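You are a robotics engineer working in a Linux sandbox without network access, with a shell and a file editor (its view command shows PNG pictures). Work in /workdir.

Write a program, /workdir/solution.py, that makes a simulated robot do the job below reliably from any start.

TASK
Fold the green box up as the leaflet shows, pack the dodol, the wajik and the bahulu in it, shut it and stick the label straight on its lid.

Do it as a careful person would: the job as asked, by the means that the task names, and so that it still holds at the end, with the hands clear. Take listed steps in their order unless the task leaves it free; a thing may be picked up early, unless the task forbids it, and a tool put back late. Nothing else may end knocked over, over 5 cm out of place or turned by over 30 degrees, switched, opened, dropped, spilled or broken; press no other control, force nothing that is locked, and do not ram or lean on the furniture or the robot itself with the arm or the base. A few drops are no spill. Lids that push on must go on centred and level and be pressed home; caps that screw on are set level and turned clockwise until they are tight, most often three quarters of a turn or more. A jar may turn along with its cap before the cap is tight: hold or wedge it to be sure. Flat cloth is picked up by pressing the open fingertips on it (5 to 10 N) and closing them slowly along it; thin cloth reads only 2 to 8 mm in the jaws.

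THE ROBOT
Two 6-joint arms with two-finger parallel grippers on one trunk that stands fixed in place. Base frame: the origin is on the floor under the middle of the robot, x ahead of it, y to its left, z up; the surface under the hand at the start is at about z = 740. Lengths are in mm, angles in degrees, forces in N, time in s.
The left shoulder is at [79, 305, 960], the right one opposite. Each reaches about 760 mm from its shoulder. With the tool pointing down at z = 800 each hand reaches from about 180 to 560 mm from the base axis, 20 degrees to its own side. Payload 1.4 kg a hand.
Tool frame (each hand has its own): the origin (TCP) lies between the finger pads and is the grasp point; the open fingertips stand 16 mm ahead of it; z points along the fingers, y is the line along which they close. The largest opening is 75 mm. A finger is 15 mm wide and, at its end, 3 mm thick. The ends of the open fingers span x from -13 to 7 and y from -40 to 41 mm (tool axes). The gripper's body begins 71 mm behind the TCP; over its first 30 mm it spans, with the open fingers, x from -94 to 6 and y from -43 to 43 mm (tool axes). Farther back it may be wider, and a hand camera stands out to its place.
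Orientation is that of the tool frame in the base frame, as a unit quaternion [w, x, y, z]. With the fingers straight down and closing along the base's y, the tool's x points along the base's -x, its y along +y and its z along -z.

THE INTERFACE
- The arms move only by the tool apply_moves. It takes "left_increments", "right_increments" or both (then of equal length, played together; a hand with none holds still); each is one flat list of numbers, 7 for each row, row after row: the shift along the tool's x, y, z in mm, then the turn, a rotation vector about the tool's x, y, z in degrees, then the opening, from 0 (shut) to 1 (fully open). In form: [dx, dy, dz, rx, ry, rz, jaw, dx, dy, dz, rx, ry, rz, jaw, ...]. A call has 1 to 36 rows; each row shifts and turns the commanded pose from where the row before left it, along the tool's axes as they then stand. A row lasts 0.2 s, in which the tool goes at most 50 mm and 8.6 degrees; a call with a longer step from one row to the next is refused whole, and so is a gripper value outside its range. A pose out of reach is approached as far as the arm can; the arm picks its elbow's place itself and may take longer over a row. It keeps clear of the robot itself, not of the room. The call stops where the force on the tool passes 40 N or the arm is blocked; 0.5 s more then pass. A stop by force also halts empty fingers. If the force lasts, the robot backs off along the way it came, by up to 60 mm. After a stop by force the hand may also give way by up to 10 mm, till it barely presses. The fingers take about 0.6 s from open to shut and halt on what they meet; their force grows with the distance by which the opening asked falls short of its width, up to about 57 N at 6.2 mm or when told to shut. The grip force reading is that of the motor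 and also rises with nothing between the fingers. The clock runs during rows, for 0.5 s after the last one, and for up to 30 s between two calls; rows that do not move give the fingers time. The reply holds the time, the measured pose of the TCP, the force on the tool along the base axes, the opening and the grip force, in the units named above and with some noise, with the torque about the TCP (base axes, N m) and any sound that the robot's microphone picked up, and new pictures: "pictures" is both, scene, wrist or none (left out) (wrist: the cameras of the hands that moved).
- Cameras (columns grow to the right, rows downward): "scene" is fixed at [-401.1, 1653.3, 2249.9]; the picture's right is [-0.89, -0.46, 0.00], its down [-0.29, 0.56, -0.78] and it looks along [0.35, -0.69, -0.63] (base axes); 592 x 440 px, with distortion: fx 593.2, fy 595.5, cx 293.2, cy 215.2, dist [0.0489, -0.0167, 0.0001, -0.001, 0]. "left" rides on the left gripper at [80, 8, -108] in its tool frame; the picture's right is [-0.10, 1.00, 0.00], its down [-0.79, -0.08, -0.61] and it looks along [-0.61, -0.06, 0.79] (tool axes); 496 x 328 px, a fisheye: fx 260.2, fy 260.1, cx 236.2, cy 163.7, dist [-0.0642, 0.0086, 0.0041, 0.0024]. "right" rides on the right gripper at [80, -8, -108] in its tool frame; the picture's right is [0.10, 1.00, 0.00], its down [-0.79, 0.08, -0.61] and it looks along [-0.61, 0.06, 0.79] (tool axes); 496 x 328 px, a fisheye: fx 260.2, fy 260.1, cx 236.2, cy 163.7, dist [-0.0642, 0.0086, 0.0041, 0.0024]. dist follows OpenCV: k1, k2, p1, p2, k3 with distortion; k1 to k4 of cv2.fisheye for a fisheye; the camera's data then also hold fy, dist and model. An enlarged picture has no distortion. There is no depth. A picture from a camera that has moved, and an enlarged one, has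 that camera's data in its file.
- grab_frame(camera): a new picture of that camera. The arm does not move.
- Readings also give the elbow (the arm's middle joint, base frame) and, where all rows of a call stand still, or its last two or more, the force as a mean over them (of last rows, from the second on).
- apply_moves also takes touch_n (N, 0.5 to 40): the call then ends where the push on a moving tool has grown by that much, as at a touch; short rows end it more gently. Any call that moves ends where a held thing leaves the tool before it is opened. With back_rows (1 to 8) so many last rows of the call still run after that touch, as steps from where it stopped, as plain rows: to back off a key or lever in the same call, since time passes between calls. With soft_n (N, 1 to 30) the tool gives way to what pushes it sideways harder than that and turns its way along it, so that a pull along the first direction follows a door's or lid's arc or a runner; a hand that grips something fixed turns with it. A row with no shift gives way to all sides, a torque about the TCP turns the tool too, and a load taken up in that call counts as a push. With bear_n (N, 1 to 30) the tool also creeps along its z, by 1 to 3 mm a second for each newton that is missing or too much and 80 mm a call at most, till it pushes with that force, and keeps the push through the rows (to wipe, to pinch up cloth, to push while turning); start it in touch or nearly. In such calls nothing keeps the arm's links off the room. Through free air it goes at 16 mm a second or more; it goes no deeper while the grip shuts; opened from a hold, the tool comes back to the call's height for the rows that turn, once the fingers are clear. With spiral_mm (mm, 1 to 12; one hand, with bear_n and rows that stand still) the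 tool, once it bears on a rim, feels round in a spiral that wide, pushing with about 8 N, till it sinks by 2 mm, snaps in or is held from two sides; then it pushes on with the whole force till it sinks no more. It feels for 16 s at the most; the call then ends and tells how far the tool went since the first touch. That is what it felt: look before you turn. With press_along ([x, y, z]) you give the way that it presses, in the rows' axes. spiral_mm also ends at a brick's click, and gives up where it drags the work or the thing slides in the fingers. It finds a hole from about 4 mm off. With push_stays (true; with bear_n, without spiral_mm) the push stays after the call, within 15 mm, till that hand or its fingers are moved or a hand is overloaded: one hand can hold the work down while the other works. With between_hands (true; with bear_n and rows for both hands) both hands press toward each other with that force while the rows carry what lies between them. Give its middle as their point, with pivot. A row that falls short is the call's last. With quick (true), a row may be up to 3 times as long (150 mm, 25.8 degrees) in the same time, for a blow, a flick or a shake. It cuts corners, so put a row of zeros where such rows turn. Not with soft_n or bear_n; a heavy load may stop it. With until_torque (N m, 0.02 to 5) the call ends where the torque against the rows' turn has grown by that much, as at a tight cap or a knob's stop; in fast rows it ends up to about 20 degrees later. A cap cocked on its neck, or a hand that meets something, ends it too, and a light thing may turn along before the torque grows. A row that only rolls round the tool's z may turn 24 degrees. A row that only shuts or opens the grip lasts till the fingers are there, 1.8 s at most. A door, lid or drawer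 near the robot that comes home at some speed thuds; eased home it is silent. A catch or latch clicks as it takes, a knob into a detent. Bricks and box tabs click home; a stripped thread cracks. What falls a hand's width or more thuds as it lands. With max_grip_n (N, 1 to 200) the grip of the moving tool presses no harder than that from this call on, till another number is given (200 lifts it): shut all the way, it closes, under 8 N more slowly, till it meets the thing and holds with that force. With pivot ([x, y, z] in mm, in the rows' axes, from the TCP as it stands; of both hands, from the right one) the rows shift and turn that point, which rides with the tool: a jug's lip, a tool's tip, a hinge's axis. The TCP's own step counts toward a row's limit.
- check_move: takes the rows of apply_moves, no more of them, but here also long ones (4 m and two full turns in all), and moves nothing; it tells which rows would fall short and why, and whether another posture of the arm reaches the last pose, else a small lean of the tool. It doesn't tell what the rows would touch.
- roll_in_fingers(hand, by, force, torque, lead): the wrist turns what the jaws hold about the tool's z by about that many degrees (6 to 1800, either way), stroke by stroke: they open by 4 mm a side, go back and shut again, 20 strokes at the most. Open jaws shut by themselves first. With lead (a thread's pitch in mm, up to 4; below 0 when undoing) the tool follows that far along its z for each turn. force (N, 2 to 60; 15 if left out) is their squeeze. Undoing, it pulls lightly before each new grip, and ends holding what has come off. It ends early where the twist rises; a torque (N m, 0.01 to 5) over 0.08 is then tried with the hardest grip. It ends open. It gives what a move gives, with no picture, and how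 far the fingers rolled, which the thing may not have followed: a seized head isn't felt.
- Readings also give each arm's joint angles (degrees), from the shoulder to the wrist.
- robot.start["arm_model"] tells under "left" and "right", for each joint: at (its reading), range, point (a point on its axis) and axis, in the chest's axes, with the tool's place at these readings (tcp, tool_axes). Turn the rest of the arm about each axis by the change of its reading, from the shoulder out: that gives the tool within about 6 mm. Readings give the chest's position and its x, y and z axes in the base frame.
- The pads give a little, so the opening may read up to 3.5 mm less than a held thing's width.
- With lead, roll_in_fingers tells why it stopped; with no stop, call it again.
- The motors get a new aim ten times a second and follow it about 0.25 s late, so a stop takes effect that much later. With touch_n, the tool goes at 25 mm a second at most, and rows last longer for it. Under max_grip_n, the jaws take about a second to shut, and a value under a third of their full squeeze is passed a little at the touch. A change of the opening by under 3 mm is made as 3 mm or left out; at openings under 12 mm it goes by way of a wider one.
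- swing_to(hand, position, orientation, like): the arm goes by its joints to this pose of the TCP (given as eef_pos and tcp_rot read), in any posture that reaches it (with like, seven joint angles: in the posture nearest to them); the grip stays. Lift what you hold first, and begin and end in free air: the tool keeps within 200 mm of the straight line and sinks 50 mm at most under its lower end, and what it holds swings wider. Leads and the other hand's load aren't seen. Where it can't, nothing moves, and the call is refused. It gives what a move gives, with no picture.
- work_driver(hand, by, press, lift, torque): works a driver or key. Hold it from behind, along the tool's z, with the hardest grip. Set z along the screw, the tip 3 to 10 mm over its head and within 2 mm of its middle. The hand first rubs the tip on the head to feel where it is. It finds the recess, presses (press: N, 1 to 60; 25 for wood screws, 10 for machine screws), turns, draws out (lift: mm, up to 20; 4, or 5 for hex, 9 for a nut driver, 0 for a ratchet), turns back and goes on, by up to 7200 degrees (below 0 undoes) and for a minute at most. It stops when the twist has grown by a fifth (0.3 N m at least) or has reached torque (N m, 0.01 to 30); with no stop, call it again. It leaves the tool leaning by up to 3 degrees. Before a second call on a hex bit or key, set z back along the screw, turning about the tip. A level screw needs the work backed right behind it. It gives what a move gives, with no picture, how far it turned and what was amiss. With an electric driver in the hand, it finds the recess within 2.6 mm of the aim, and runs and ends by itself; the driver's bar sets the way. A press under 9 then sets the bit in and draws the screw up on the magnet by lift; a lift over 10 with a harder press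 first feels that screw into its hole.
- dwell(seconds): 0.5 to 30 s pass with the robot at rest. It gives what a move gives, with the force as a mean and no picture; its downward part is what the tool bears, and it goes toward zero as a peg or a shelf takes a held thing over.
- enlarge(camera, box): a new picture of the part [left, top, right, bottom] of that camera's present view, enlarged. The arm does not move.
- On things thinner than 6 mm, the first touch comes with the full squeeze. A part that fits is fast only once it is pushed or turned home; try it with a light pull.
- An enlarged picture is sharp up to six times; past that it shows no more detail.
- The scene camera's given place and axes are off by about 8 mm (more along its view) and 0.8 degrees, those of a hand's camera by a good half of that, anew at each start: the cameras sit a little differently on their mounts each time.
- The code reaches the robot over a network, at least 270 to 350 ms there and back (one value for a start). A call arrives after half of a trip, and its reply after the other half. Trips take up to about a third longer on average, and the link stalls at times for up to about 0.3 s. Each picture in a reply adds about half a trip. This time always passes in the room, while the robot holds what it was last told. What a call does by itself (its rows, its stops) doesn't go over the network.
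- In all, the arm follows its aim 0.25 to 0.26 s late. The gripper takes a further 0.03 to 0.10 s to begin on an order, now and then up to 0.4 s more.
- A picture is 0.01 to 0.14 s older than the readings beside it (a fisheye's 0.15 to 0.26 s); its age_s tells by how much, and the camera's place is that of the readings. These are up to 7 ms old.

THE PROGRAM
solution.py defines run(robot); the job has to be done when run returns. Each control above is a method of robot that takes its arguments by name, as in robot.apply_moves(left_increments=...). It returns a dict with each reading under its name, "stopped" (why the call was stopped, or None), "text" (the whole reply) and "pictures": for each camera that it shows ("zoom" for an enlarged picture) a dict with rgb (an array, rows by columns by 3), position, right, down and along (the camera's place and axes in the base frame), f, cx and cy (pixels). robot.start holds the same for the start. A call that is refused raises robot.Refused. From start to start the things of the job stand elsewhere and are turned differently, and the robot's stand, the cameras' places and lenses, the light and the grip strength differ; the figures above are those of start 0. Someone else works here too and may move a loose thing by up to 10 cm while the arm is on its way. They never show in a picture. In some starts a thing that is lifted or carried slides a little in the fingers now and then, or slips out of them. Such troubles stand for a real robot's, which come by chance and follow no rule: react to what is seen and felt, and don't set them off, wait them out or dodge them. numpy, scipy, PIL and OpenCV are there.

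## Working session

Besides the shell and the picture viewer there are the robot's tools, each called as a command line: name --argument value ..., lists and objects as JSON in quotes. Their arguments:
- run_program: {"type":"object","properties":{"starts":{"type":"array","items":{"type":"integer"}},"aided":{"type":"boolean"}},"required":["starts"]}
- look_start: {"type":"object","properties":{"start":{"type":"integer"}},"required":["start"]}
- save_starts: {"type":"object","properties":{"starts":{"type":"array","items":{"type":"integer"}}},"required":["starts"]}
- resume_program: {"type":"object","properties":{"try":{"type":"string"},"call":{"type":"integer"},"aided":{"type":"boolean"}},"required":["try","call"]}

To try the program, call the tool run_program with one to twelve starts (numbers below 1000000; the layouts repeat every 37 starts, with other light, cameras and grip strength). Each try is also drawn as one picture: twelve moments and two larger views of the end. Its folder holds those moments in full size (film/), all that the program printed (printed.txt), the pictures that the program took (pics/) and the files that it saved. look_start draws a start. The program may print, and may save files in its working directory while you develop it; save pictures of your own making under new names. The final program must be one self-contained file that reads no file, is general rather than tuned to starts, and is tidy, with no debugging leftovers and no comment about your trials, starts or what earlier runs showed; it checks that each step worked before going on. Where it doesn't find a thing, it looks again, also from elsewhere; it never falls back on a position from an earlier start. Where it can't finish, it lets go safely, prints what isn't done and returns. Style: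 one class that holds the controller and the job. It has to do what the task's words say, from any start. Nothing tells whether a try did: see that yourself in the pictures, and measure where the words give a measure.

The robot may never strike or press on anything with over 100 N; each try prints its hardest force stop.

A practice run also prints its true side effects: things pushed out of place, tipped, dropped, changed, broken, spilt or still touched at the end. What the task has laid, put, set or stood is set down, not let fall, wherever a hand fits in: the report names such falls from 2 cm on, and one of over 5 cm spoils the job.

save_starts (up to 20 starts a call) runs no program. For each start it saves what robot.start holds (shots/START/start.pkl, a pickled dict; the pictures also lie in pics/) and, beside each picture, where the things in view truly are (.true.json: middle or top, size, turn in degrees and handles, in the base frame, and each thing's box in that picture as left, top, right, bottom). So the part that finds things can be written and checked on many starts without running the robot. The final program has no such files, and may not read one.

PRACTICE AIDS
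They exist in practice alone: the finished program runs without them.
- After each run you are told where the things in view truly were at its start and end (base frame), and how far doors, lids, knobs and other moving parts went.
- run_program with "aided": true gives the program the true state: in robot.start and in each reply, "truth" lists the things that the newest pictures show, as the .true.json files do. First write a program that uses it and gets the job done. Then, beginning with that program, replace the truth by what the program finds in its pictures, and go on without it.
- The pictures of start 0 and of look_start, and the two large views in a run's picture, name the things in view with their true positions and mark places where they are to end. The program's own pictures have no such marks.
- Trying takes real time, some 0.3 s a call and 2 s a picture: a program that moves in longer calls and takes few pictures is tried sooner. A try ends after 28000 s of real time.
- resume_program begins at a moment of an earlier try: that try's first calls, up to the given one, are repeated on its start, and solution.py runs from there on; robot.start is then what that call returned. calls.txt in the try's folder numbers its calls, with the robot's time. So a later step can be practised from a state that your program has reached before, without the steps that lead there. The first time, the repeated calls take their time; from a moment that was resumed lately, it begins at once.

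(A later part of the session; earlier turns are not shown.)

```bash
cd /workdir && cat src/30_plan.py
```

```text
    # ---------------------------------------------------------------- choosing how to do a step

    def step(self, title, run, costs, touch=(), held=False, **phases):
        """A step in the box frame. Its waypoints hold one pose for each of its variants."""
        last = dict(force=np.zeros(3), at=np.zeros(3), angles={})
        for way in sum(phases.values(), []):
            way.update({k: v for k, v in last.items() if way.get(k) is None})
            last = {k: way[k] for k in ("goal", "jaw", "force", "at", "angles")}
        ways = sum(phases.values(), [])
        ways = ways[:1] + [b for a, b in zip(ways, ways[1:]) if b["goal"] is not a["goal"] or b["jaw"] != a["jaw"]]
        s = SimpleNamespace(title=title, run=run, phases=phases, touch=touch, held=held, holders=None, variety=2 + 4 * held, disturbs=(),
                            goals=np.stack([way["goal"] for way in ways], 1),
                            slabs=[self.slabs(way["angles"]) for way in ways],
                            jaws=np.array([way["jaw"] for way in ways], float),
                            forces=np.array([way["force"] for way in ways], float),
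                            at=np.stack([np.broadcast_to(way["at"], (len(costs), 3)) for way in ways], 1))
        s.gaps = {h: np.min([self.gap(self.hand_balls(h, s.goals[:, k], s.jaws[k]), slabs, touch)
                             for k, slabs in enumerate(s.slabs)], 0) for h in HANDS}
        s.costs = {h: costs - np.minimum(s.gaps[h], 8) for h in HANDS}
        return s

    def holders(self, step):
        """The ways in which shut fingers can press the box to the table while a step is done."""
        if step.holders is None:
            spots = [(x, y, 2 * HALF_CARD) for x in (-70, -35, 0, 35, 70) for y in (-28, -10, 25)]
            for h in HANDS:
                if not any(h + " outer" in slabs for slabs in step.slabs):
                    spots += [(-SIDE[h] * x, y, 2 * HALF_CARD) for x in (122, 143) for y in (-35, 0, 35)]
                elif self.flap_angle(h + " inner") > 165 and h + " outer" not in step.touch:
                    spots += [(-SIDE[h] * 95, y, WALL + 2 * HALF_CARD) for y in (-35, -10, 15)]
            turns, tilts = uprights()
            k, spot = choices(range(len(turns)), range(len(spots)))
            places = np.array(spots)[spot]
            corners = np.array([(-6.5, 0, 0), (6, 0, 0), (0, 2.7, 0), (0, -2.7, 0)])
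            at = corners[(turns[k, 2] @ corners.T).argmin(1)] * (tilts[k, None] > 0)
            goals, on_top = placed(turns[k], places, at), places[:, 2] > WALL
            slabs = {(name, slab[0].round().tobytes()): slab for s in step.slabs[::2] for name, slab in s.items()}
            gaps = self.gap(self.hand_balls("left", shift(Z * 12 * on_top[:, None]) @ goals, 0), slabs)
            good = gaps > 2
            costs = tilts[k] / 5 * (1 + 2 * on_top) + 4 * on_top + abs(places[:, 1]) / 14 - np.minimum(gaps, 8)
            step.holders = SimpleNamespace(
                variety=12, touch=(), goals=np.stack([shift(0, 0, 35) @ goals, goals], 1)[good],
                slabs=[step.slabs[0], slabs], jaws=np.zeros(2), forces=np.array([0 * Z, -HOLD * Z]),
                at=np.stack([at, at], 1)[good], gaps=dict.fromkeys(HANDS, gaps[good]), costs=dict.fromkeys(HANDS, costs[good]))
        return step.holders

    def variants(self, step, h, place, margin, count, away=None):
        """Some of the variants of a step that a hand can do with the box at a place, the best first."""
        index = np.flatnonzero(step.gaps[h] > 0)
        for keys in ([0], [len(step.jaws) // 2, -1], slice(None)):
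            if not len(index):
                return []
            q, spare = self.motor_angles(h, place @ step.goals[index][:, keys])
            good = (spare.min(1) > 2 + margin / 2) & (abs(np.diff(q, axis=1)).max((1, 2), initial=0) < 200)
            index, q, spare = index[good], q[good], spare[good].min(1)
        costs = step.costs[h][index] - np.minimum(spare, 10)
        ranks = costs + self.random.uniform(0, step.variety, len(costs))
        if away is not None:
            ranks -= np.minimum(norm(carry(place @ step.goals[index, 1], (-30, 0, -110)) - away), 300) / 6
        order, found = np.argsort(ranks), []
        for part in np.split(order, range(count, len(order), count))[:4]:
            if len(found) >= count / 2 or not len(part):
                break
            push = self.torques(self.arms[h], q[part], step.forces @ place[:3, :3].T, step.at[index[part]])
            body = self.body(h, q[part], step.jaws, push)
            room = self.room(body, step.touch).min(1)
            arm = carry(inv(place), body[:, :, 1, len(self.hand):])
            for k, slabs in enumerate(step.slabs):
                for frame, low, high in slabs.values():
                    room = np.minimum(room, box_distance(carry(inv(frame), arm[:, k]), low, high).min(1) - 42)
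            found += [SimpleNamespace(step=step, hand=h, index=index[v], body=body[i], holder=None,
                                      cost=costs[v] - min(room[i], 15)) for i, v in enumerate(part) if room[i] > margin]
        return sorted(found, key=lambda job: job.cost)

    def arrange(self, step, place, margin=0):
        """The best way to do a step with the box at a place, or None."""
        jobs = []
        for h in HANDS:
            found = self.variants(step, h, place, margin, 12)[:12]
            if found and step.held:
                middle = np.mean([job.body[:, 1, len(self.fingers):len(self.hand)] for job in found], (0, 1, 2))
                holders = self.variants(self.holders(step), OTHER[h], place, margin, 40, middle)[:40]
                if not holders:
                    continue
                bodies = np.array([holder.body[1] for holder in holders])[:, None]
                spots = step.holders.goals[[holder.index for holder in holders], 1, None, :3, 3]
                for job in found:
                    gaps = self.apart(job.body[::3], bodies).min(1)
                    twist = abs(np.cross(step.goals[job.index, :, :3, 3] - spots, step.forces)[..., 2]).max(1)
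                    costs = (np.array([holder.cost for holder in holders]) + twist / 50
                             - np.minimum(gaps, 20) + 99 * (gaps < margin))
                    job.holder, job.cost = holders[costs.argmin()], job.cost + costs.min()
                found = [job for job in found if self.apart(job.body[:, None], job.holder.body).min() > margin]
            jobs += found
        return min(jobs, key=lambda job: job.cost, default=None)

    def prospects(self, step, places):
        """For many places of the box, the reach that the arms have to spare for a step at best."""
        best = np.full(len(places), -99.0)
        for h in HANDS:
            index = self.random.permutation(np.flatnonzero(step.gaps[h] > 0))[:30]
            k, v = choices(range(len(places)), index)
            spare, count = np.full(len(k), 99.0), len(step.jaws)
            for key in (count * 2 // 3, 0, count // 2, count - 1):
                if len(k):
                    goals = places[k] @ step.goals[v, key]
                    trunk = box_distance(carry(goals, self.hand[-8:, :3]), *PLATE).min(-1) - 45
                    spare = np.min([spare, self.motor_angles(h, goals)[1], trunk], 0)
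                    k, v, spare = k[spare > 4], v[spare > 4], spare[spare > 4]
            np.maximum.at(best, k, spare)
        return best

    # ---------------------------------------------------------------- doing a step

    def begin(self, job):
        """Brings the hands to a step, with a last look at the box from where it is done."""
        h, holder, planned = job.hand, job.holder, self.box
        self.reach(h, planned @ job.step.goals[job.index, 0], job.step.jaws[0], job.body)
        view = self.shoot(h)
        fit = self.look(h, view=view)
        job.place = self.eye(view) @ inv(fit.eye) if fit else self.box
        if norm(carry(job.place, self.edges.points) - carry(planned, self.edges.points)).max() > 25:
            raise Snag("the box is not where it was")
        if holder:
            above, goal = self.box @ holder.step.goals[holder.index]
            self.travel(holder.hand, above, 0)
            self.move({holder.hand: [shift(0, 0, 7) @ goal, to(goal, force=-3 * Z, at=holder.step.at[holder.index, 1], rows=2),
                                     to(force=-HOLD * Z, rows=2)]}, 15)
        self.touched, job.slip = True, np.eye(4)

    def play(self, job, phase, scale=1.0, **options):
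        """Does one phase of a step. The holder pushes back against half of the sideways force."""
        ways = [dict(way, goal=job.place @ way["goal"][job.index] @ job.slip, force=job.place[:3, :3] @ way["force"] * scale,
                     at=np.broadcast_to(way["at"], (len(way["goal"]), 3))[job.index]) for way in job.step.phases[phase]]
        plans = {job.hand: ways}
        if job.holder:
            plans[job.holder.hand] = [to(force=-HOLD * Z - row[1] * (0.4, 0.4, 0)) for row in self.expand(job.hand, ways, 14)]
        self.move(plans, 14, **options)

    def bend(self, job, *phases, seconds=0):
        """Plays phases that bend creases, learns how stiff these are, and holds the last bend."""
        scale = 1.0
        for phase in phases:
            self.play(job, phase, scale)
            scale = np.clip(scale * (1 + 0.8 * self.lack(job.hand)), 0.6, 1.7)
        self.move({job.hand: to(force=job.place[:3, :3] @ job.step.phases[phase][-1]["force"] * scale, rows=2)})
        if seconds:
            self.wait(seconds)
        return scale

    def end(self, job):
        if job.holder:
            h = job.holder.hand
            self.move({h: [to(force=0 * Z, rows=2), shift(0, 0, 40) @ self.arms[h].goal]})

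    def recover(self, snag):
        """Lets go after a step that went wrong and draws both hands back."""
        print("trying again:", snag)
        for h in HANDS:
            a = self.arms[h]
            self.move({h: to(force=0 * Z, jaw=max(self.width(h), 30), rows=3)}, max_grip_n=200)
            self.resync(h)
            if a.goal[2, 3] < TABLE + 130:
                ways = [a.goal @ shift(0, 0, -50), shift(0, 0, 45) @ a.goal @ shift(0, 0, -30), shift(0, 0, 60) @ a.goal]
                spare = self.motor_angles(h, np.array(ways))[1]
                if spare.max() > 0:
                    self.move({h: ways[np.argmax(spare > 0)]}, 12)
        self.touched = True

    # ---------------------------------------------------------------- moving the box

    def box_room(self, places):
        """What the box has to spare from each thing about it and from the table's edge, at these places."""
        poses = np.array(list(self.folded().values()))[self.edges.panel]
        points = (poses[:, :3, :3] @ self.edges.points[..., None])[..., 0] + poses[:, :3, 3]
        points = points[np.unique((points / 24).round(), axis=0, return_index=True)[1]]
        points = points[norm(np.maximum(abs(points[:, :2] - (0, 40)) - (70, 60), 0)) > 0].astype(np.float32)
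        gaps = [box_distance(carry((inv(frame) @ places).astype(np.float32), points), *np.float32([low, high])).min(-1) - 12
                for frame, low, high in (*self.obstacles.values(), (np.eye(4), *PLATE))]
        floor = carry(places, np.c_[self.panels["floor"].outline, np.zeros(4)])
        weight = carry(places, points.mean(0))[..., 0]
        return np.stack([*gaps, floor[..., 0].min(-1) - self.table_edge + 25, weight - self.table_edge - 60], -1)

    def slide_map(self):
        """A grid of places for the box, how far it has to slide to each, and each one's predecessor on the way."""
        middle = np.array([0, 50 * cos(min(self.angles["back"], 90)), 0])
        x, y, yaw = *carry(self.box, middle)[:2], heading(self.box)
        axes = (x + 20 * np.arange(-((x - 200) // 20), 1 + max(540 - x, 0) // 20),
                y + 20 * np.arange(-(max(y + 180, 0) // 20), 1 + max(180 - y, 0) // 20), yaw + 8.0 * np.arange(-16, 17))
        grid = np.stack(choices(*axes), -1)
        places, start = planar(*grid.T) @ shift(-middle), norm(grid - (x, y, yaw)).argmin()
        room = np.vstack([self.box_room(part) for part in np.array_split(places, 12)])
        free = np.flatnonzero((room >= np.minimum(room[start] - 2, 0)).all(1))
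        room = room[free].min(1)
        i, j = cKDTree(grid[free] / (20, 20, 8)).query_pairs(1.8, output_type="ndarray").T
        lengths = norm((grid[free[i]] - grid[free[j]]) * (1, 1, 2)) * (1 + np.clip(12 - room[i], 0, 30) / 12)
        far, before = dijkstra(coo_matrix((lengths, (i, j)), (len(free),) * 2), False, np.searchsorted(free, start), True)
        return places[free], far + 3 * np.clip(15 - room, 0, 30), before

    def slide_job(self, grips, way):
        """The best of some grips with which a hand can take the box along a way, or along most of it."""
        jobs = []
        for job in grips:
            h, grip = job.hand, job.step.goals[job.index, -2]
            q, spare = self.motor_angles(h, np.stack([way, shift(0, 0, 55) @ way]) @ grip)
            body = self.body(h, q[0], 40)
            jumps = abs(np.diff(q[0], axis=0, prepend=q[0, :1])).max(1)
            count = np.cumprod((spare.min(0) > 3) & (jumps < 100) & (self.room(body) > 0)).sum()
            if count > 1:
                jobs.append(SimpleNamespace(**{**vars(job), "body": np.concatenate([job.body, body[:count]]), "way": way[:count]}))
                if count == len(way):
                    break
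        return max(jobs, key=lambda job: len(job.way), default=None)

    def shift_for(self, steps):
        """A job that slides the box to where some of these steps can be done, or toward such a place."""
        grips = sorted((job for step in self.handles() for h in HANDS for job in self.variants(step, h, self.box, 0, 30)),
                       key=lambda job: job.cost)
        if not grips:
            return None
        places, far, before = self.slide_map()
        some = np.flatnonzero(np.isfinite(far) & (before >= 0))
        some = some[np.argsort(self.random.exponential(1, len(some)) * (far[some] + 100) ** 2)[:260]]
        if not len(some):
            return None
        spare = np.array([self.prospects(step, places[some]) for step in steps])
        aims = np.array([next(iter(step.after)) for step in steps])
        worth = sum(np.where(spare[aims == aim].max(0) > 4, 120 + 4 * np.minimum(spare[aims == aim].max(0), 20), 0) for aim in set(aims))
        jobs, tries = [], 0
        for k in np.argsort(far[some] - worth):
            hopeful = [step for step, margin in zip(steps, spare[:, k]) if margin > 4]
            tries += len(hopeful)
            if any(self.arrange(step, places[some[k]], 5) for step in hopeful):
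                path = [some[k]]
                while before[path[0]] >= 0:
                    path.insert(0, before[path[0]])
                job = self.slide_job(grips, places[path])
                if job and len(job.way) == len(path):
                    return job
                jobs += [(len(path) - 1.3 * len(job.way), job)] if job else []
            if len(jobs) > 5 or tries > 150:
                break
        return min(jobs, key=lambda pair: pair[0])[1] if jobs else None

    def slide(self, job):
        self.begin(job)
        self.pinch(job)
        grip = job.step.phases["pinch"][-1]["goal"][job.index] @ job.slip
        self.move({job.hand: [to(place @ grip, force=-1.5 * Z) for place in job.way[1:]] + [to(rows=2)]}, 16)
        job.place = job.way[-1]
        self.box_places.append(np.r_[job.place[:2, 3], heading(job.place)])
        self.adjust()
        self.play(job, "leave")
```

```bash
cd /workdir && cat src/40_fold.py
```

```text
    # ---------------------------------------------------------------- folding

    @staticmethod
    def set_by(rest, angle, seconds=0):
        """Where a crease rests after it has been held at an angle."""
        slack = YIELD * np.exp(-seconds / CREEP)
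        return min(rest, SET_SHARE * (angle + slack)) if angle < -slack else max(rest, SET_SHARE * (angle - slack))

    def moment(self, name, angle, rest=None):
        """The moment (N mm) that holds a crease at an angle."""
        return CREASE * self.panels[name].length * (angle - self.set_by(self.angles[name] if rest is None else rest, angle))

    def flap_angle(self, name):
        return self.angles[name] + (self.angles[name.replace("inner", "top")] if "inner" in name else 0)

    @staticmethod
    def flap_at(name, angle):
        """The crease angles that turn a flap. An inner wall turns about two creases."""
        return {name: angle / 2, name.replace("inner", "top"): angle / 2} if "inner" in name else {name: angle}

    def ears(self, name):
        return [child for child, panel in self.panels.items() if panel.parent == name and "ear" in child]

    def kin(self, name):
        """The panels that fingers may touch when they take a flap."""
        return [name, self.panels[name].parent, *self.ears(name)]

    def lever_step(self, name, top):
        """One finger presses on a flat flap's crease, the other takes its edge, and the hand tips it up."""
        panel, (length, spots) = self.panels[name], FLAPS[name]
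        spot, flip, lean = choices(spots, (1, -1), (0, 8, -8))
        crease, x = panel.hinge + panel.axis * spot[:, None] + Z * HALF_CARD, panel.axis * flip[:, None]
        turns = aimed(-Z * cos(lean[:, None]) + x * sin(lean[:, None]), x)
        outward = np.sign(turns[:, :, 1] @ panel.way)
        rest = max(self.flap_angle(name), 0)
        depth = length * sin(rest)

        def on(angle, along, up=0, jaw=None, share=1.0, **more):
            heel = along * (np.exp(1j * np.radians(angle)) if along > 0 else 1)
            span = length * np.exp(1j * np.radians(angle)) - heel
            jaw = jaw or np.sqrt(abs(span) ** 2 - depth ** 2)
            tilt = np.degrees(np.angle(span) - np.arcsin(depth / abs(span))) - 3
            at = np.c_[-6.3 * np.sign(lean), -outward * jaw / 2, 0 * lean]
            goal = placed(spin(panel.axis, tilt) @ turns, crease + panel.way * heel.real + Z * (heel.imag + up), at)
            return to(goal, jaw=jaw, at=at * (1, share, 1), angles={name: angle}, **more)

        start, share = length * cos(rest) + 6.5 - OPEN, self.random.uniform(0.5, 0.75)
        lift = [on(rest + top * t, min(start + 2.5, -3) * (1 - t)) for t in np.linspace(0, 1, 7)[1:]]
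        step = self.step(
            "lever " + name, self.lever, abs(lean) / 1.5, self.kin(name),
            above=[on(rest, start, 50, OPEN)], near=[on(rest, start, 9, OPEN)],
            press=[on(rest, start, 0, OPEN, 0.2, force=-3 * Z, rows=2), to(rows=2),
                   on(rest, start, 0, OPEN, share, force=-LEVER_PRESS * Z, rows=2), on(rest, start + 2.5, share=share, rows=4)],
            lift=lift, leave=[on(rest + top, -6, 0, OPEN, force=0 * Z, rows=2), on(rest + top / 2, -8, 8, OPEN), on(rest + 8, start, 60, OPEN)])
        step.phases["lift"] = [dict(way, jaw=0) for way in [dict(step.phases["press"][-1], rows=2), *lift]]
        step.seconds = 14 * (top < 40)
        step.after, step.disturbs = {name: self.set_by(rest, rest + top, step.seconds)}, self.ears(name)
        return step

    def lever(self, job):
        self.begin(job)
        self.play(job, "near")
        self.settle(job.hand)
        self.play(job, "press", max_grip_n=200)
        self.play(job, "lift", max_grip_n=self.random.uniform(9, 12.5))
        if job.step.seconds:
            self.wait(job.step.seconds)
        self.play(job, "leave", max_grip_n=200)

    def pinch_ways(self, name, spots, leans, angle=90.0, depth=26.0):
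        """Waypoints that close a hand on a raised flap and stand it at an angle; the grip on it; the costs."""
        panel, rest = self.panels[name], self.flap_angle(name)
        length = FLAPS[name][0]
        spot, flip, lean = choices(spots, (1, -1), leans)
        x = panel.axis * flip[:, None]
        turns = aimed(-panel.way * cos(lean[:, None]) + x * sin(lean[:, None]), x)
        outward = -np.sign(turns[:, 2, 1])
        frame = self.folded(self.flap_at(name, angle))[name]
        depth = min(depth, length * sin(min(rest, 90)) + 1)

        def at_edge(a, jaw, clear=0, up=0, **more):
            edge = carry(self.folded(self.flap_at(name, a))[name], panel.hinge + panel.way * length + panel.axis * spot[:, None])
            at = np.c_[-6.3 * np.sign(lean), outward * (jaw / 2 - clear), 0 * lean]
            along = frame[:3, :3] @ panel.way
            return to(placed(frame[:3, :3] @ turns, edge + along * (up - depth), at), jaw=jaw,
                      angles=self.flap_at(name, a), **more)

        if rest < angle - 22:
            wide = min(depth / np.tan(np.radians(rest + 90 - angle)) + 24, OPEN)
            rises = np.linspace(rest, angle, 2 + int((angle - rest) / 11))
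            close = [at_edge(a, min(depth / np.tan(np.radians(a + 90 - angle)) + 4, wide - 6), -1.5, force=-PINCH_PRESS * Z, rows=2)
                     for a in rises[:-1]]
            ways = [at_edge(rest, wide, 7, depth + 22), at_edge(rest, wide, 7), *close]
        else:
            slant = depth * np.tan(np.radians(min(rest - angle, 55)))
            ways = [at_edge(rest, 36 + abs(slant), 18 + max(slant, 0), up) for up in (depth + 22, 0)]
        ways.append(at_edge(angle, 0, rows=3))
        return ways, inv(frame) @ ways[-1]["goal"], abs(lean) / 5 + abs(angle - 90) / 8

    def pinch(self, job):
        self.play(job, "pinch", max_grip_n=200)
        if self.width(job.hand) > 7:
            raise Snag("the flap is not in the fingers")
        planned = self.arms[job.hand].goal
        off = self.where(job.hand)[:3, 3] - planned[:3, 3]
        job.place, job.slip = shift(off * (1, 1, 0)) @ job.place, shift(planned[2, :3] * off[2])

    def letting_go(self, name, grip, angles):
        frame = self.folded(angles)[name]
        along = frame[:3, :3] @ self.panels[name].way
        return [to(frame @ grip, jaw=0, angles=angles, force=0 * Z), to(jaw=34, rows=2), to(shift(along * 55) @ frame @ grip)]

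    def fold_step(self, name, peak, seconds, angle):
        """A hand pinches a raised flap and bends it over, against the table."""
        ways, grip, costs = self.pinch_ways(name, FLAPS[name][1], (0, 15, -15, 30, -30, 42, -42), angle)
        rest = self.set_by(self.flap_angle(name), peak - 15 * ("inner" in name), seconds)

        def at(a):
            angles = self.flap_at(name, a)
            frame = self.folded(angles)[name]
            moment = self.moment(name, angles[name]) * (a > rest)
            hinge = carry(inv(grip), self.panels[name].hinge + self.panels[name].axis * (grip[:, :3, 3] @ self.panels[name].axis)[:, None, None])
            lever = (inv(frame @ grip)[:, :3, :3] @ self.panels[name].way) * -moment / PINCH_PRESS
            return to(frame @ grip, jaw=0, angles=angles, force=-PINCH_PRESS * Z, at=hinge[:, 0] + lever)

        loose = max(min(angle, rest + 35), rest)
        step = self.step(
            f"fold {name} {peak}", self.fold, costs, self.kin(name), above=ways[:1], pinch=ways[1:],
            over=[at(a) for a in np.linspace(angle, peak, 2 + int((peak - angle) / 14))[1:]],
            back=[at(a) for a in np.linspace(peak, loose, 2 + int((peak - loose) / 20))[1:]],
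            leave=self.letting_go(name, grip, self.flap_at(name, loose)))
        step.seconds, step.after = seconds, self.flap_at(name, rest)
        step.disturbs = self.ears(name)
        return step

    def fold(self, job):
        self.begin(job)
        self.pinch(job)
        self.play(job, "over")
        if job.step.seconds:
            self.wait(job.step.seconds)
        self.play(job, "back")
        self.play(job, "leave")

    def handles(self):
        """Grips on the standing flaps, by which the box can be slid."""
        steps = []
        for name, (_, spots) in FLAPS.items():
            parent = self.folded()[self.panels[name].line[-2 - ("inner" in name)]]
            if self.flap_angle(name) > 30 and parent[2, 2] > cos(12):
                for angle in (90, 70) if self.flap_angle(name) < 70 else (90,):
                    ways, grip, costs = self.pinch_ways(name, spots, (0, 17, -17, 32, -32), angle)
                    steps.append(self.step("slide by " + name, self.slide, costs, self.kin(name), above=ways[:1], pinch=ways[1:],
                                           leave=self.letting_go(name, grip, self.flap_at(name, angle))))
                    steps[-1].after = self.flap_at(name, self.set_by(self.flap_angle(name), angle, 8))
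        return steps

    def against(self, name, angles, turns, points):
        """Poses in which shut fingers lie against the outer face of a panel, and how far they had to give way."""
        panel, frame = self.panels[name], self.folded(angles)[name]
        goals = pose(turns, carry(frame, points))
        balls, radii = carry(inv(frame) @ goals, self.fingers[:, :3]), self.fingers[:, 3]
        inside = (balls[..., :2] @ panel.normals.T < panel.limits + radii[:, None]).all(-1)
        depth = np.where(inside, balls[..., 2] + radii, 0).max(-1)
        goals = shift(-frame[:3, 2] * depth[:, None]) @ goals
        goals[:, 2, 3] = np.maximum(goals[:, 2, 3], 8)
        return goals, depth

    def push_step(self, name, peak, seconds):
        """Shut fingers push a standing flap over, while the other hand holds the box."""
        panel, rest = self.panels[name], self.angles[name]
        if "ear" in name:
            radius, spots = 38, (86 * np.sign(panel.outline[0, 1]) * panel.axis[1],)
        else:
            radius, spots = FLAPS[name][0] - 16, FLAPS[name][1]
        turns, tilts = uprights((14, 28, 40))
        k, spot, follow = choices(range(len(turns)), spots, (0, 0.45) if "ear" in name else (0,))
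        axis = self.folded()[name][:3, :3] @ panel.axis
        points = (panel.hinge + panel.way * radius + panel.axis * spot[:, None]) * (1, 1, 0)
        after = self.set_by(rest, peak, seconds)
        depths = []

        def at(a, clear=0, up=0, share=None):
            goals, depth = self.against(name, {name: a}, spin(axis, follow * (a - peak)) @ turns[k], points)
            normal = self.folded({name: a})[name][:3, 2]
            depths.append(depth)
            force = self.moment(name, a) if share is None else self.moment(name, peak) * share
            return to(shift(Z * up - unit(normal * (1, 1, 0.01)) * clear) @ goals, jaw=0, angles={name: a}, force=normal * force / radius)

        start, angles = [at(rest, 14, 65), at(rest, 14)], np.linspace(rest, peak, 10)
        over = [at(a) for a in angles]
        step = self.step(
            "push " + name, self.push, tilts[k] / 5 + np.max(depths, 0) / 3, (name,), True, above=start[:1],
            first=start[1:] + over[:6], second=over[6:8], third=over[8:],
            leave=[at(after + (peak - after) * t, share=t) for t in (0.66, 0.33, 0)] + [at(after - 4, 8, share=0), at(after - 4, 8, 65, 0)])
        step.seconds, step.after = seconds, {name: after}
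        return step

    def push(self, job):
        self.begin(job)
        scale = self.bend(job, "first", "second", "third", seconds=job.step.seconds)
        self.play(job, "leave", scale)
        self.end(job)

    def linked(self, name, grip, angles, rests, press=0.0):
        """A waypoint for a hand that holds a panel and bends the parallel creases that lead to it."""
        frames, axis = self.folded(angles), self.panels[name].axis
        rests.update({k: self.set_by(rest, angles[k]) for k, rest in rests.items()})
        hinges = np.array([carry(frames[k], self.panels[k].hinge) for k in rests])
        moments = np.array([self.moment(k, angles[k], rest) for k, rest in rests.items()])
        levers, goal = np.cross(axis, hinges[-1] - hinges), frames[name] @ grip
        force = np.linalg.solve(levers.T @ levers + 150 * np.eye(3), levers.T @ (moments - moments[-1]) - 150 * press * Z)
        point = hinges[-1] + np.cross(force, axis) * moments[-1] / max(force @ force, 4) + axis * (goal[:, :3, 3] @ axis)[:, None]
        return to(goal, jaw=0, angles=angles, force=force, at=carry(inv(goal), point[:, None])[:, 0])

    def back_step(self, pitch, follow):
        """A hand takes the tuck, and by it swings the back wall over and bends the lid away from the tray."""
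        rests = {name: self.angles[name] for name in ("back", "lid", "tuck")}
        here = np.array([rests["back"], rests["lid"]])

        def angles(back, lid):
            return {"back": back, "lid": lid, "tuck": 90 + pitch - (1 - follow) * (back + lid)}

        def through(*stops, seconds=0):
            nonlocal here
            stops = np.array([here, *stops])
            here = stops[-1]
            ways = [self.linked("tuck", grip, angles(*stop), rests) for a, b in zip(stops, stops[1:])
                    for stop in np.linspace(a, b, 2 + int(norm(b - a) / 24))[1:]]
            rests.update({name: self.set_by(rest, angles(*here)[name], seconds) for name, rest in rests.items()})
            return ways

        ways, grip, costs = self.pinch_ways("tuck", (0, 30, -30), (0, 14, -14), angles(*here)["tuck"], 32)
        lift = through((66, 13), seconds=5) if here[0] < 25 else []
        buckle = through((14, 0), (16, -18), (34, -48)) if here[1] > -20 else []
        phases = dict(lift=lift, buckle=buckle, first=through((max(here[0], 50), -65), (95, -70)), second=through((130, -76)),
                      third=through((150, -80), seconds=22), lean=through((110, -75), (82, -104), seconds=12))
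        after = dict(rests)
        step = self.step("back wall", self.swing_back, costs, ("tuck",), True, above=ways[:1], pinch=ways[1:], **phases,
                         leave=through((after["back"] - 6, after["lid"] - 8)) + self.letting_go("tuck", grip, angles(*here)))
        step.after, step.disturbs = {"back": after["back"], "lid": after["lid"]}, ["tuck", *self.ears("back")]
        return step

    def swing_back(self, job):
        self.begin(job)
        self.pinch(job)
        if job.step.phases["lift"]:
            self.play(job, "lift")
            self.wait(5)
        if job.step.phases["buckle"]:
            self.play(job, "buckle")
        scale = self.bend(job, "first", "second", "third", seconds=22)
        self.play(job, "lean", scale)
        self.wait(12)
        self.play(job, "leave", scale)
        self.end(job)

    def stand_up(self, job):
        self.begin(job)
        self.pinch(job)
        scale = self.bend(job, "first", "second", "third", seconds=job.step.seconds)
        self.play(job, "leave", scale)
        self.end(job)

    def raise_step(self, side, slope):
        """A hand pinches an inner wall and stands its outer wall up."""
        name, outer = side + " inner", side + " outer"
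        ways, grip, costs = self.pinch_ways(name, (0, 22, -22), (0, 15, -15, 30, -30))
        fold = self.flap_angle(name)

        def at(a, top):
            return {outer: a, **self.flap_at(name, top - a)}

        rests = {k: self.angles[k] for k in (outer, name)}
        over = [self.linked(name, grip, at(92 * t, 90 + (slope - 90) * t), rests, 7) for t in np.linspace(0, 1, 8)[1:]]
        rest = self.set_by(0, 92, 4)
        step = self.step(
            "raise " + side, self.stand_up, costs + (120 - slope) / 3, (name,), True, above=ways[:1], pinch=ways[1:],
            first=over[:3], second=over[3:5], third=over[5:], leave=self.letting_go(name, grip, at(rest + 4, min(rest + fold, slope))))
        step.seconds, step.after = 4, {outer: rest}
        return step

    def roll_step(self, side, deep):
        """One finger rolls the inner wall in, the other backs the outer wall, and both squeeze the tabs home."""
        name, outer = side + " inner", side + " outer"
        panel, fold, start = self.panels[name], self.flap_angle(name), self.angles[outer]
        spot, flip, lean, tilt = choices((0, 12, -12, 24, -24), (1, -1), (0, 12, -12, 24, -24), (25, 15))
        x = panel.axis * flip[:, None]
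        turns = aimed(-Z * cos(lean[:, None]) + x * sin(lean[:, None]), x)
        inward = -np.sign(turns[:, :, 1] @ panel.way)

        def at(a, bent, radius, jaw, share, force, clear=0, up=0, **more):
            angles = {outer: a, **self.flap_at(name, bent)}
            frame = self.folded(angles)[name]
            point = carry(frame, (panel.hinge + panel.way * radius + panel.axis * spot[:, None]) * (1, 1, 0))
            tip = np.c_[-6.3 * np.sign(lean), inward * (jaw / 2 + 2.7 * (a + bent < 170)), 0 * lean]
            goal = placed(spin(panel.axis, -tilt * share) @ turns, point + panel.way * clear + Z * up, tip)
            return to(goal, jaw=jaw, angles=angles, at=tip, force=frame[:3, 2] * force * (1 if jaw > 50 else Z), **more)

        step = self.step(
            "roll " + side, self.roll, abs(lean) / 4 + abs(spot) / 7 + (25 - tilt) / 3, (name, outer, side + " top", f"{side} front ear", f"{side} back ear"), True,
            above=[at(start, fold, 38, 66, 1, 0, 14, 45)],
            over=[at(start, fold, 38, 66, 1, 0, 14), at((start + 80) / 2, fold + 8, 38, 66, 1, 1.5), at(80, max(fold + 16, 60), 38, 66, 1, 2.5),
                  at(85, max(fold + 20, 80), 38, 66, 1, 4), at(88, 100, 38, 66, 1, 5)],
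            down=[at(90, 104, 38, 46, 1, 5, rows=3), at(90, 120, 38, 43, 0.6, 5, rows=2), at(90, 136, 40, 37, 0.3, 5, rows=2),
                  at(90, 152, 40, 28, 0, 5, rows=2), at(90, 166, (40 + deep) / 2, 20, 0, 4, rows=2), at(90, 174, deep, 14, 0, 2, rows=2)],
            squeeze=[at(90, 180, deep, 10, 0, 0), to(jaw=0, force=-4 * Z, rows=4)],
            leave=[to(jaw=30, force=0 * Z, rows=2), at(90, 180, deep, 30, 0, 0, -10, 75)])
        step.after = {outer: 90, **self.flap_at(name, 180)}
        return step

    def roll(self, job):
        self.begin(job)
        for phase in ("over", "down", "squeeze", "leave"):
            self.play(job, phase, max_grip_n=200)
        self.end(job)

    def flap_steps(self, name, enough, peak=0, seconds=0):
        """The steps, each with its rank, that bring a flap nearer to standing."""
        angle = self.flap_angle(name)
        if angle > enough:
            return []
        if angle < 13:
            return [(rank, self.lever_step, name, top) for rank, top in ((2, 48), (4, 38), (12, 28))]
        steps = [(0, self.fold_step, name, peak, seconds, tilt) for tilt in (90, 72)]
        if angle < 38:
            steps += [(rank, self.fold_step, name, top, 0, tilt) for rank, top in ((3, 110), (3.5, 92)) for tilt in (90, 72)]
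        else:
            steps.append((1, self.push_step, name, peak, seconds))
        return steps

    def folding_steps(self):
        """The steps that can come next, each with its rank. There are none once the tray stands."""
        a, steps = self.angles, []

        def inners(enough):
            return [step for h in HANDS if a[h + " outer"] < 20 for step in self.flap_steps(h + " inner", enough, 115, 0)]

        if a["back"] < 13:
            steps = inners(35) + self.flap_steps("front", 13) + self.flap_steps("tuck", 84, 155, 14)
            steps += [step for h in HANDS for step in self.flap_steps(h + " wing", 82, 152, 14)]
        if all(a[h + " outer"] < 20 for h in HANDS):
            if not steps and (a["back"] < 79 or a["lid"] > -42):
                steps = [(0, self.back_step, pitch, follow) for pitch, follow in ((0, 0.35), (-10, 0.3), (12, 0.4))]
            steps = steps or self.flap_steps("front", 79, 150, 24)
        steps = steps or [(0, self.push_step, name, 143, 10) for name in a
                                        if "ear" in name and a[name] < 73 and a[name.split()[0] + " outer"] < 20]
        for side in HANDS if not steps else ():
            if a[side + " outer"] < 40:
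                steps += [(0, self.raise_step, side, slope) for slope in (120, 100)]
            elif self.flap_angle(side + " inner") < 170:
                steps += [(0, self.roll_step, side, 48), (1, self.roll_step, side, 36)]
        return [(rank, make(*args)) for rank, make, *args in steps]

    def advance(self, steps):
        """Does the best of some steps that can be done. Where there is no good one, it moves the box."""
        ranked = sorted(((rank + 3 * self.failures.get(step.title, 0), step) for rank, step in steps), key=lambda s: s[0])

        def first(steps):
            return next(filter(None, (self.arrange(step, self.box) for step in steps)), None)

        job = (first(step for rank, step in ranked if rank < 10) or self.shift_for([step for rank, step in steps if rank < 10])
               or first(step for rank, step in ranked if rank >= 10))
        if not job:
            raise Snag("no step can be done with the box where it is")
        before = dict(self.angles)
        try:
            job.step.run(job)
        except Snag as snag:
            self.recover(snag)
        self.inspect(job.hand, job.step.after, job.step.disturbs)
        if hasattr(job, "way"):
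            self.failures = {}
        elif all(abs(self.angles[name] - before[name]) < 3 for name in job.step.after):
            self.failures[job.step.title] = self.failures.get(job.step.title, 0) + 1
```

```bash
cd /workdir && cat ex/dev.py ex/x2.py mk.sh sm.sh maps.py diag.py; ls; ls runs | head -40
```

```text
import os, pickle, re, time, traceback
np.set_printoptions(precision=1, suppress=True, linewidth=220)
START = int(re.findall(r'start(\d+)', os.getcwd() + 'start0')[0])
OUT = open('out.txt', 'w', buffering=1)
def short(k): return ''.join(w[0] for w in k.split()) if ' ' in k else k
def say(*a): __import__('builtins').print(*a, file=OUT)
class Spy:
    def __init__(s, robot):
        s.r, s.start, s.n, s.truth, s.Refused = robot, robot.start, 0, {}, robot.Refused
        s.note(robot.start)
    def note(s, r):
        s.fresh = {t['name']: t for t in r.get('truth', [])}; s.truth.update(s.fresh)
        for k, v in r.items():
            if ('sound' in k or 'heard' in k or 'micro' in k): say('   SOUND', k, v)
        if r.get('stopped'): say('   STOPPED', r['stopped'])
        return r
    def __getattr__(s, k):
        f = getattr(s.r, k)
        def g(**kw): s.n += 1; return s.note(f(**kw))
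        return g
class Dev(Packer):
    def __init__(s, robot):
        s.views = []; super().__init__(Spy(robot))
    def now(s, n): return s.robot.truth.get('green box ' + {'front': 'front wall', 'back': 'back wall', 'tuck': 'tuck flap'}.get(n, n.replace('inner', 'inner wall').replace('outer', 'outer wall').replace('top', 'wall top').replace('wing', 'lid wing')), {}).get('now', 0.0)
    def cheat(s):
        for n in list(s.panels)[1:]: s.angles[n] = s.now(n)
    def state(s, tag, *hs):
        o = f"[{s.robot.n}] {tag} t={s.reply['t']}"
        B = s.box
        for h in hs:
            M = s.where(h); o += f" | {h[0]} tip{carry(inv(B), M[:3, 3])} err{(M[:3, 3] - s.arms[h].goal[:3, 3]) @ B[:3, :3]} F{s.reply[h + '_wrist_force'] @ B[:3, :3]} w{s.width(h)}"
        tr = s.robot.fresh.values()
        say(o, *[f"B{t['centre'][0]:.0f},{t['centre'][1]:.0f},{t['centre'][2]:.0f},{t['yaw']:.0f},{t['tilt']}" for t in tr if t['name'] == 'green box'],
            *[''.join(w[0] for w in t['name'].split()[2:]) + '=%.1f' % t['now'] for t in sorted(tr, key=lambda t: t['name']) if 'now' in t and abs(t['now']) > .5])
    def look(s, h, view=None, guesses=({},)):
        view = view or s.shoot(h); t = time.time(); n = len(s.box_places)
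        a0, u0, b0 = dict(s.angles), dict(s.unsure), s.box_places[-1:]; f = super().look(h, view, guesses)
        s.views.append(dict(h=h, n=s.robot.n, reply={k: v for k, v in s.reply.items() if k not in ('pictures', 'text')}, camera=view.camera, q=view.q, force=s.arms[h].force, contact=s.arms[h].contact, truth=dict(s.robot.truth), angles=a0, unsure=u0, guesses=guesses, learnt={k: s.arms[k].learnt for k in HANDS}, box=b0, arms=view.arms, fit=f and dict(eye=f.eye, normal=f.normal, pull=f.pull), place=len(s.box_places) - 1))
        say(f"  look {h} [{s.robot.n}]", 'NONE' if f is None else f"hits {f.hits} {f.share:.2f} misfit {s.looks[-1].misfit:.0f} place {s.box_places[-1]} {'NEW' * (len(s.box_places) > n)} " + ' '.join(f'{short(k)}={v:.0f}({s.now(k):.0f})~{f.doubt[k]:.1f}' for k, v in f.angles.items() if abs(v - s.now(k)) > 3 or k in guesses[0]), f'{time.time() - t:.1f}s')
        return f
    def dump(s):
        pickle.dump(dict(views=s.views, start={k: v for k, v in s.robot.start.items()}, learnt={h: s.arms[h].learnt for h in HANDS}), open('log.pkl', 'wb'))
def run(robot):
    p = Dev(robot)
    try: experiment(p)
    except Exception: say(traceback.format_exc())
    p.dump()
def _begin(s, job):
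    g = job.step.goals[job.index, 0]
    say(f"=== {job.step.title} by {job.hand} t={s.reply['t']} cost {job.cost:.0f} along {g[:3, 2] * 10} box {s.box_places[-1]}", 'to %s' % np.r_[job.way[-1, :2, 3], heading(job.way[-1])] if hasattr(job, 'way') else ''); Packer.begin(s, job)
def _play(s, job, phase, scale=1.0, **o):
    Packer.play(s, job, phase, scale, **o); s.state(f'{phase} x{scale:.2f}', job.hand)
Dev.begin, Dev.play = _begin, _play
def _recover(s, e): say('SNAG', e); Packer.recover(s, e)
Dev.recover = _recover
def print(*a): pass

def truth_obstacles(p):
    T = p.robot.truth; off = np.eye(4)
    t = T.get('green box')
    if t: off = p.box @ inv(planar(*t['centre'][:2], t['yaw'])); off = shift(p.box[0, 3] - t['centre'][0], p.box[1, 3] - t['centre'][1], 0)
    for k in ('dodol', 'wajik', 'bahulu'):
        if k in T: p.obstacles[k] = (off @ planar(*T[k]['centre'][:2], T[k]['yaw']), np.array([-23, -42.5, 0]), np.array([23, 42.5, 18]))
    if 'label' in T:
        L = off @ planar(*T['label']['centre'][:2], T['label']['yaw'])
        p.obstacles['feeder'] = (L, np.array([-60, -18, 0]), np.array([60, 104, 76]))
        p.obstacles['label'] = (L, np.array([-30, -40, 70]), np.array([30, 40, 78]))
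    p.obstacles['leaflet'] = (planar(720, 0, 0) @ swing(np.zeros(3), Y, 25.), np.array([0, -150, 0]), np.array([60, 150, 220]))
    p.table_edge = 120
def start_up(p):
    views = {h: p.prepare(h, p.robot.start['pictures'][h]) for h in HANDS}
    for h in HANDS:
        a = p.arms[h]
        if 'err' in vars(p.robot.r): a.mean[12:18] = a.learnt[12:18] = p.robot.r.err[h][12:18] + p.random.normal(0, 1, 6) * np.repeat((.08, .5), 3); a.weight[12:18, 12:18] = np.diag(np.repeat((.1, .6), 3) ** -2.)
        else: say(p.fit_mount(views[h]))
        p.look(h, view=views[h])
    truth_obstacles(p)
    for h in HANDS: p.park(OTHER[h]); p.calibrate(h, 9); say(p.arms[h].learnt)
    truth_obstacles(p)
def checkpoint(p, k):
    if 'err' in vars(p.robot.r):
        v, p.views = p.views, []; log = p.robot.r.__dict__.pop('log', None)
        pickle.dump((p.__dict__ | dict(robot=None), p.robot.r, p.robot.n), open(f'ck{k}.pkl', 'wb')); p.views = v; p.robot.r.log = log
def experiment(p, first=0):
    if not first: start_up(p)
    snags = 0
    for k in range(first, 52):
        checkpoint(p, k); t = time.time(); steps = p.folding_steps()
        if not steps: say('TRAY DONE'); break
        say(f'steps {k} {time.time() - t:.1f}s', [s.title for r, s in steps][:6])
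        try: p.advance(steps)
        except Snag as e: p.recover(e); p.inspect('left', {}); snags += 1
        if snags > 2 or sum(p.failures.values()) > 5 or abs(p.now('back') - p.angles['back']) > 30 or p.reply['t'] > LIMIT: break
LIMIT = 1000
#!/bin/bash
# mk.sh [experiment]: builds solution.py
cd /workdir
if [ -z "$1" ]; then cat src/*.py > solution.py; else cat src/[0-8]*.py ex/dev.py ex/$1.py > solution.py; fi
python3 -m pyflakes solution.py 2>/dev/null; python3 -c "import ast;ast.parse(open('solution.py').read())"
#!/bin/bash
# sm.sh file: one line per step
python3 - "$@" <<'PY'
import sys,re
for f in sys.argv[1:]:
    print('#',f); cur=''
    for l in open(f):
        l=l.rstrip()
        if l.startswith('==='):
            print(cur[:260]); m=re.match(r'=== (.*) by (\w)\w+ t=(\d+)\S* cost (\S+) along (\[.*?\]) box (\[.*?\])(.*)',l); cur=f"{m[3]} {m[1]} {m[2]} {re.sub(r'[.]\d','',' '.join((m[6]+m[7]).split()))}"; n=None
        elif re.match(r'\[\d+\] (near|pinch|first|over)',l) and n is None: n=re.match(r'\[(\d+)',l)[1]; cur+=f' c{n}'
        elif 'look' in l and '~' in l and 'NEW' in l: cur+=' | '+' '.join(re.findall(r'\w+=\S+\)',l))
        elif 'NONE' in l: cur+=' NONE'
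        elif any(k in l for k in ('SNAG','SIM ','STOPPED','SOUND','Error','DONE')): cur+=' !'+' '.join(l.split()).replace('SIM ','')[:70]
    print(cur[:400])
PY
import glob, pickle, sys, time, os
os.environ['OPENBLAS_NUM_THREADS']='1'
exec(''.join(open(f).read() for f in sorted(glob.glob('/workdir/src/[0-8]*.py'))))
st=pickle.load(open('shots/9/start.pkl','rb')); P=Packer(SimpleNamespace(start=st))
def setA(**k):
    P.angles=dict.fromkeys(P.panels,0.)
    for n,v in k.items():
        n=n.replace('_',' ')
        for m in ([n] if n in P.angles else ['left '+n,'right '+n]): P.angles[m]=v
def show(title, steps, y=0):
    t=time.time(); print(title,'y',y, ' (rows x; columns yaw -180..165 by 15)')
    for x in (480,440,400,360,320,280,240,200):
        r=''
        for yaw in range(-180,180,15):
            j=next(filter(None,(P.arrange(s,planar(x,y,yaw),3) for s in steps)),None); r+=('|' if yaw%90==0 else '')+(j.hand[0] if j else '.')
        print('  ',x,r)
    print('   %.2fs each'%((time.time()-t)/192))
pre=dict(inner=33,top=20); pre2=dict(pre,wing=88,tuck=88); pre3=dict(pre2,front=20); pre4=dict(pre3,back=86,lid=-56,front=86); pre4b=dict(pre4,inner=33,top=20); pre5=dict(pre4b,front_ear=80,back_ear=80)
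J={'li':(dict(),lambda:[P.lever_step('right inner',48)]),'lw':(dict(),lambda:[P.lever_step('right wing',48)]),'lt':(dict(),lambda:[P.lever_step('tuck',48)]),'lf':(dict(),lambda:[P.lever_step('front',48)]),
 'lw38':(dict(),lambda:[P.lever_step('right wing',38)]),
 'fw':(dict(pre,right_wing=20),lambda:[P.fold_step('right wing',152,14,a) for a in (90,72)]),'ft':(dict(pre,tuck=20,wing=88),lambda:[P.fold_step('tuck',155,14,a) for a in (90,72)]),'ff':(dict(pre2,front=20),lambda:[P.fold_step('front',148,14,a) for a in (90,72)]),
 'back':(pre3,lambda:[P.back_step(*a) for a in ((0, 0.35), (-10, 0.3), (12, 0.4))]),'lb':(pre3,lambda:[P.lever_step('back',t) for t in (48,38)]),'fb':(dict(pre3,back=20),lambda:[P.fold_step('back',150,14,a) for a in (90,72)]),'lid':(dict(pre3,back=86),lambda:[P.lid_step()]),'ff2':(dict(pre4,front=20),lambda:[P.fold_step('front',150,14,a) for a in (90,72)]),'ff3':(dict(pre4,front=20),lambda:[P.fold_step('front',t,14,a) for t in (110,92) for a in (90,72)]),'pf':(dict(pre4,front=50),lambda:[P.push_step('front',150,14)]),'fi':(pre4,lambda:[P.fold_step('right inner',t,0,a) for t in (115,92) for a in (90,72)]),'fe':(pre4b,lambda:[P.push_step('right front ear',143,10)]),'be':(pre4b,lambda:[P.push_step('right back ear',143,10)]),
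 'raise':(pre5,lambda:[P.raise_step('right',s) for s in (120,100)]),'raise2':(dict(pre5,left_outer=90,left_top=90,left_inner=90),lambda:[P.raise_step('right',s) for s in (120,100)]),'roll2':(dict(pre5,right_outer=50,left_outer=90,left_top=90,left_inner=90),lambda:[P.roll_step('right',d) for d in (48,36)]),'roll':(dict(pre5,right_outer=50),lambda:[P.roll_step('right',d) for d in (48,36)])}
if __name__=='__main__':
  for k in sys.argv[1].split(','):
    setA(**J[k][0]); steps=J[k][1](); print([ (int((s.gaps['left']>0).sum()),len(s.gaps['left'])) for s in steps])
    for y in eval(sys.argv[2]) if len(sys.argv)>2 else (0,): show(k,steps,y)
import sys; from maps import *
np.set_printoptions(precision=1, suppress=True, linewidth=200)
def gaps(s, h='right', top=4):
    for v in np.argsort(-s.gaps[h])[:top]:
        worst=sorted((float(P.gap(P.hand_balls(h,s.goals[v,k],s.jaws[k]),{n:sl},s.touch)),k,n) for k,S in enumerate(s.slabs) for n,sl in S.items())
        seen={}; [seen.setdefault(n,(round(g),k)) for g,k,n in worst]
        print('   v',v,'along',s.goals[v,1,:3,2]*10,'x',s.goals[v,1,:3,0]*10,list(seen.items())[:3])
def stages(s, place):
    for h in HANDS:
        idx=np.flatnonzero(s.gaps[h]>0); q,sp=P.motor_angles(h,place@s.goals[idx]); ok=sp.min(1)>3
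        V=P.variants(s,h,place,3,24); H=P.variants(P.holders(s),OTHER[h],place,3,400) if s.held else []
        best=max((P.apart(j.body[:,None],np.array([k.body[1] for k in H])).min(0).max() for j in V[:12]),default=None) if H else None
        print('  ',h,'gap ok',len(idx),'reach',ok.sum(),'best spare %.0f'%sp.min(1).max(initial=-99),'room',len(V),'holders',len(P.holders(s).goals) if s.held else 0,len(H),'apart',best)
if __name__=='__main__':
  for k in sys.argv[1].split(','):
    setA(**J[k][0]); s=J[k][1]()[0]; print(k,len(s.slabs)); gaps(s)
    for pl in eval(sys.argv[2]): print('  place',pl); stages(s,planar(*pl))
an1.py
an10.py
an11.py
an2.py
an3.py
an4.py
an5.py
an6.py
an7.py
an8.py
an9.py
an9.txt
cal9.pkl
diag.py
dry.py
e1.py
e10.py
e11.py
e2.py
e3.py
e4.py
e5.py
e6.py
e7.py
e8.py
e9.py
ex
lay.py
lib0.py
lib1.py
maps.py
mk.sh
mont.py
pics
runs
shots
sim
sm.sh
solution.py
src
start0
t1.py
t2.py
t3.py
t4.py
v
vis0.py
003_start8
004_start9
005_start9
006_start9
007_start9
008_start9
009_start9
010_start9
011_start9
012_start9
013_start0
013_start1
013_start2
013_start9
014_start9
015_start9
016_start9
017_start9
018_start9
019_start9
020_start120
020_start157
020_start194
020_start46
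020_start83
020_start9
021_start0
021_start2
021_start4
021_start5
021_start6
021_start7
021_start8
021_start9
```

```bash
cd /workdir && python3 diag.py back "[(300,0,-90),(360,0,-90),(400,0,-90),(400,0,0),(340,0,0),(340,0,90),(400,0,90),(340,0,180),(340,0,-60)]"
```

```text
back 27
   v 2 along [-2.4 -0.  -9.7] x [ 9.7 -0.  -2.4] [('lid', (22, 21)), ('tuck', (44, 1)), ('left wing', (49, 21))]
   v 5 along [ 2.4 -0.  -9.7] x [-9.7 -0.  -2.4] [('lid', (22, 21)), ('tuck', (44, 1)), ('right wing', (49, 21))]
   v 11 along [ 2.4 -0.  -9.7] x [-9.7 -0.  -2.4] [('lid', (22, 21)), ('right wing', (23, 21)), ('tuck', (44, 1))]
   v 8 along [-2.4 -0.  -9.7] x [ 9.7 -0.  -2.4] [('lid', (22, 21)), ('tuck', (44, 1)), ('right wing', (45, 21))]
  place (300, 0, -90)
   left gap ok 18 reach 0 best spare -12 room 0 holders 333 30 apart None
   right gap ok 18 reach 0 best spare -12 room 0 holders 333 26 apart None
  place (360, 0, -90)
   left gap ok 18 reach 0 best spare -49 room 0 holders 333 103 apart None
   right gap ok 18 reach 0 best spare -49 room 0 holders 333 103 apart None
  place (400, 0, -90)
   left gap ok 18 reach 0 best spare -99 room 0 holders 333 122 apart None
   right gap ok 18 reach 0 best spare -99 room 0 holders 333 122 apart None
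  place (400, 0, 0)
   left gap ok 18 reach 0 best spare -4 room 0 holders 333 82 apart None
   right gap ok 18 reach 0 best spare -71 room 0 holders 333 58 apart None
  place (340, 0, 0)
   left gap ok 18 reach 0 best spare 3 room 0 holders 333 81 apart None
   right gap ok 18 reach 0 best spare -39 room 0 holders 333 48 apart None
  place (340, 0, 90)
   left gap ok 18 reach 2 best spare 5 room 0 holders 333 131 apart None
   right gap ok 18 reach 2 best spare 5 room 0 holders 333 130 apart None
  place (400, 0, 90)
   left gap ok 18 reach 0 best spare -12 room 0 holders 333 91 apart None
   right gap ok 18 reach 0 best spare -12 room 0 holders 333 89 apart None
  place (340, 0, 180)
   left gap ok 18 reach 0 best spare -40 room 0 holders 333 49 apart None
   right gap ok 18 reach 0 best spare 3 room 0 holders 333 83 apart None
  place (340, 0, -60)
   left gap ok 18 reach 2 best spare 28 room 2 holders 333 71 apart 88.65258381832831
   right gap ok 18 reach 0 best spare -99 room 0 holders 333 67 apart None
```

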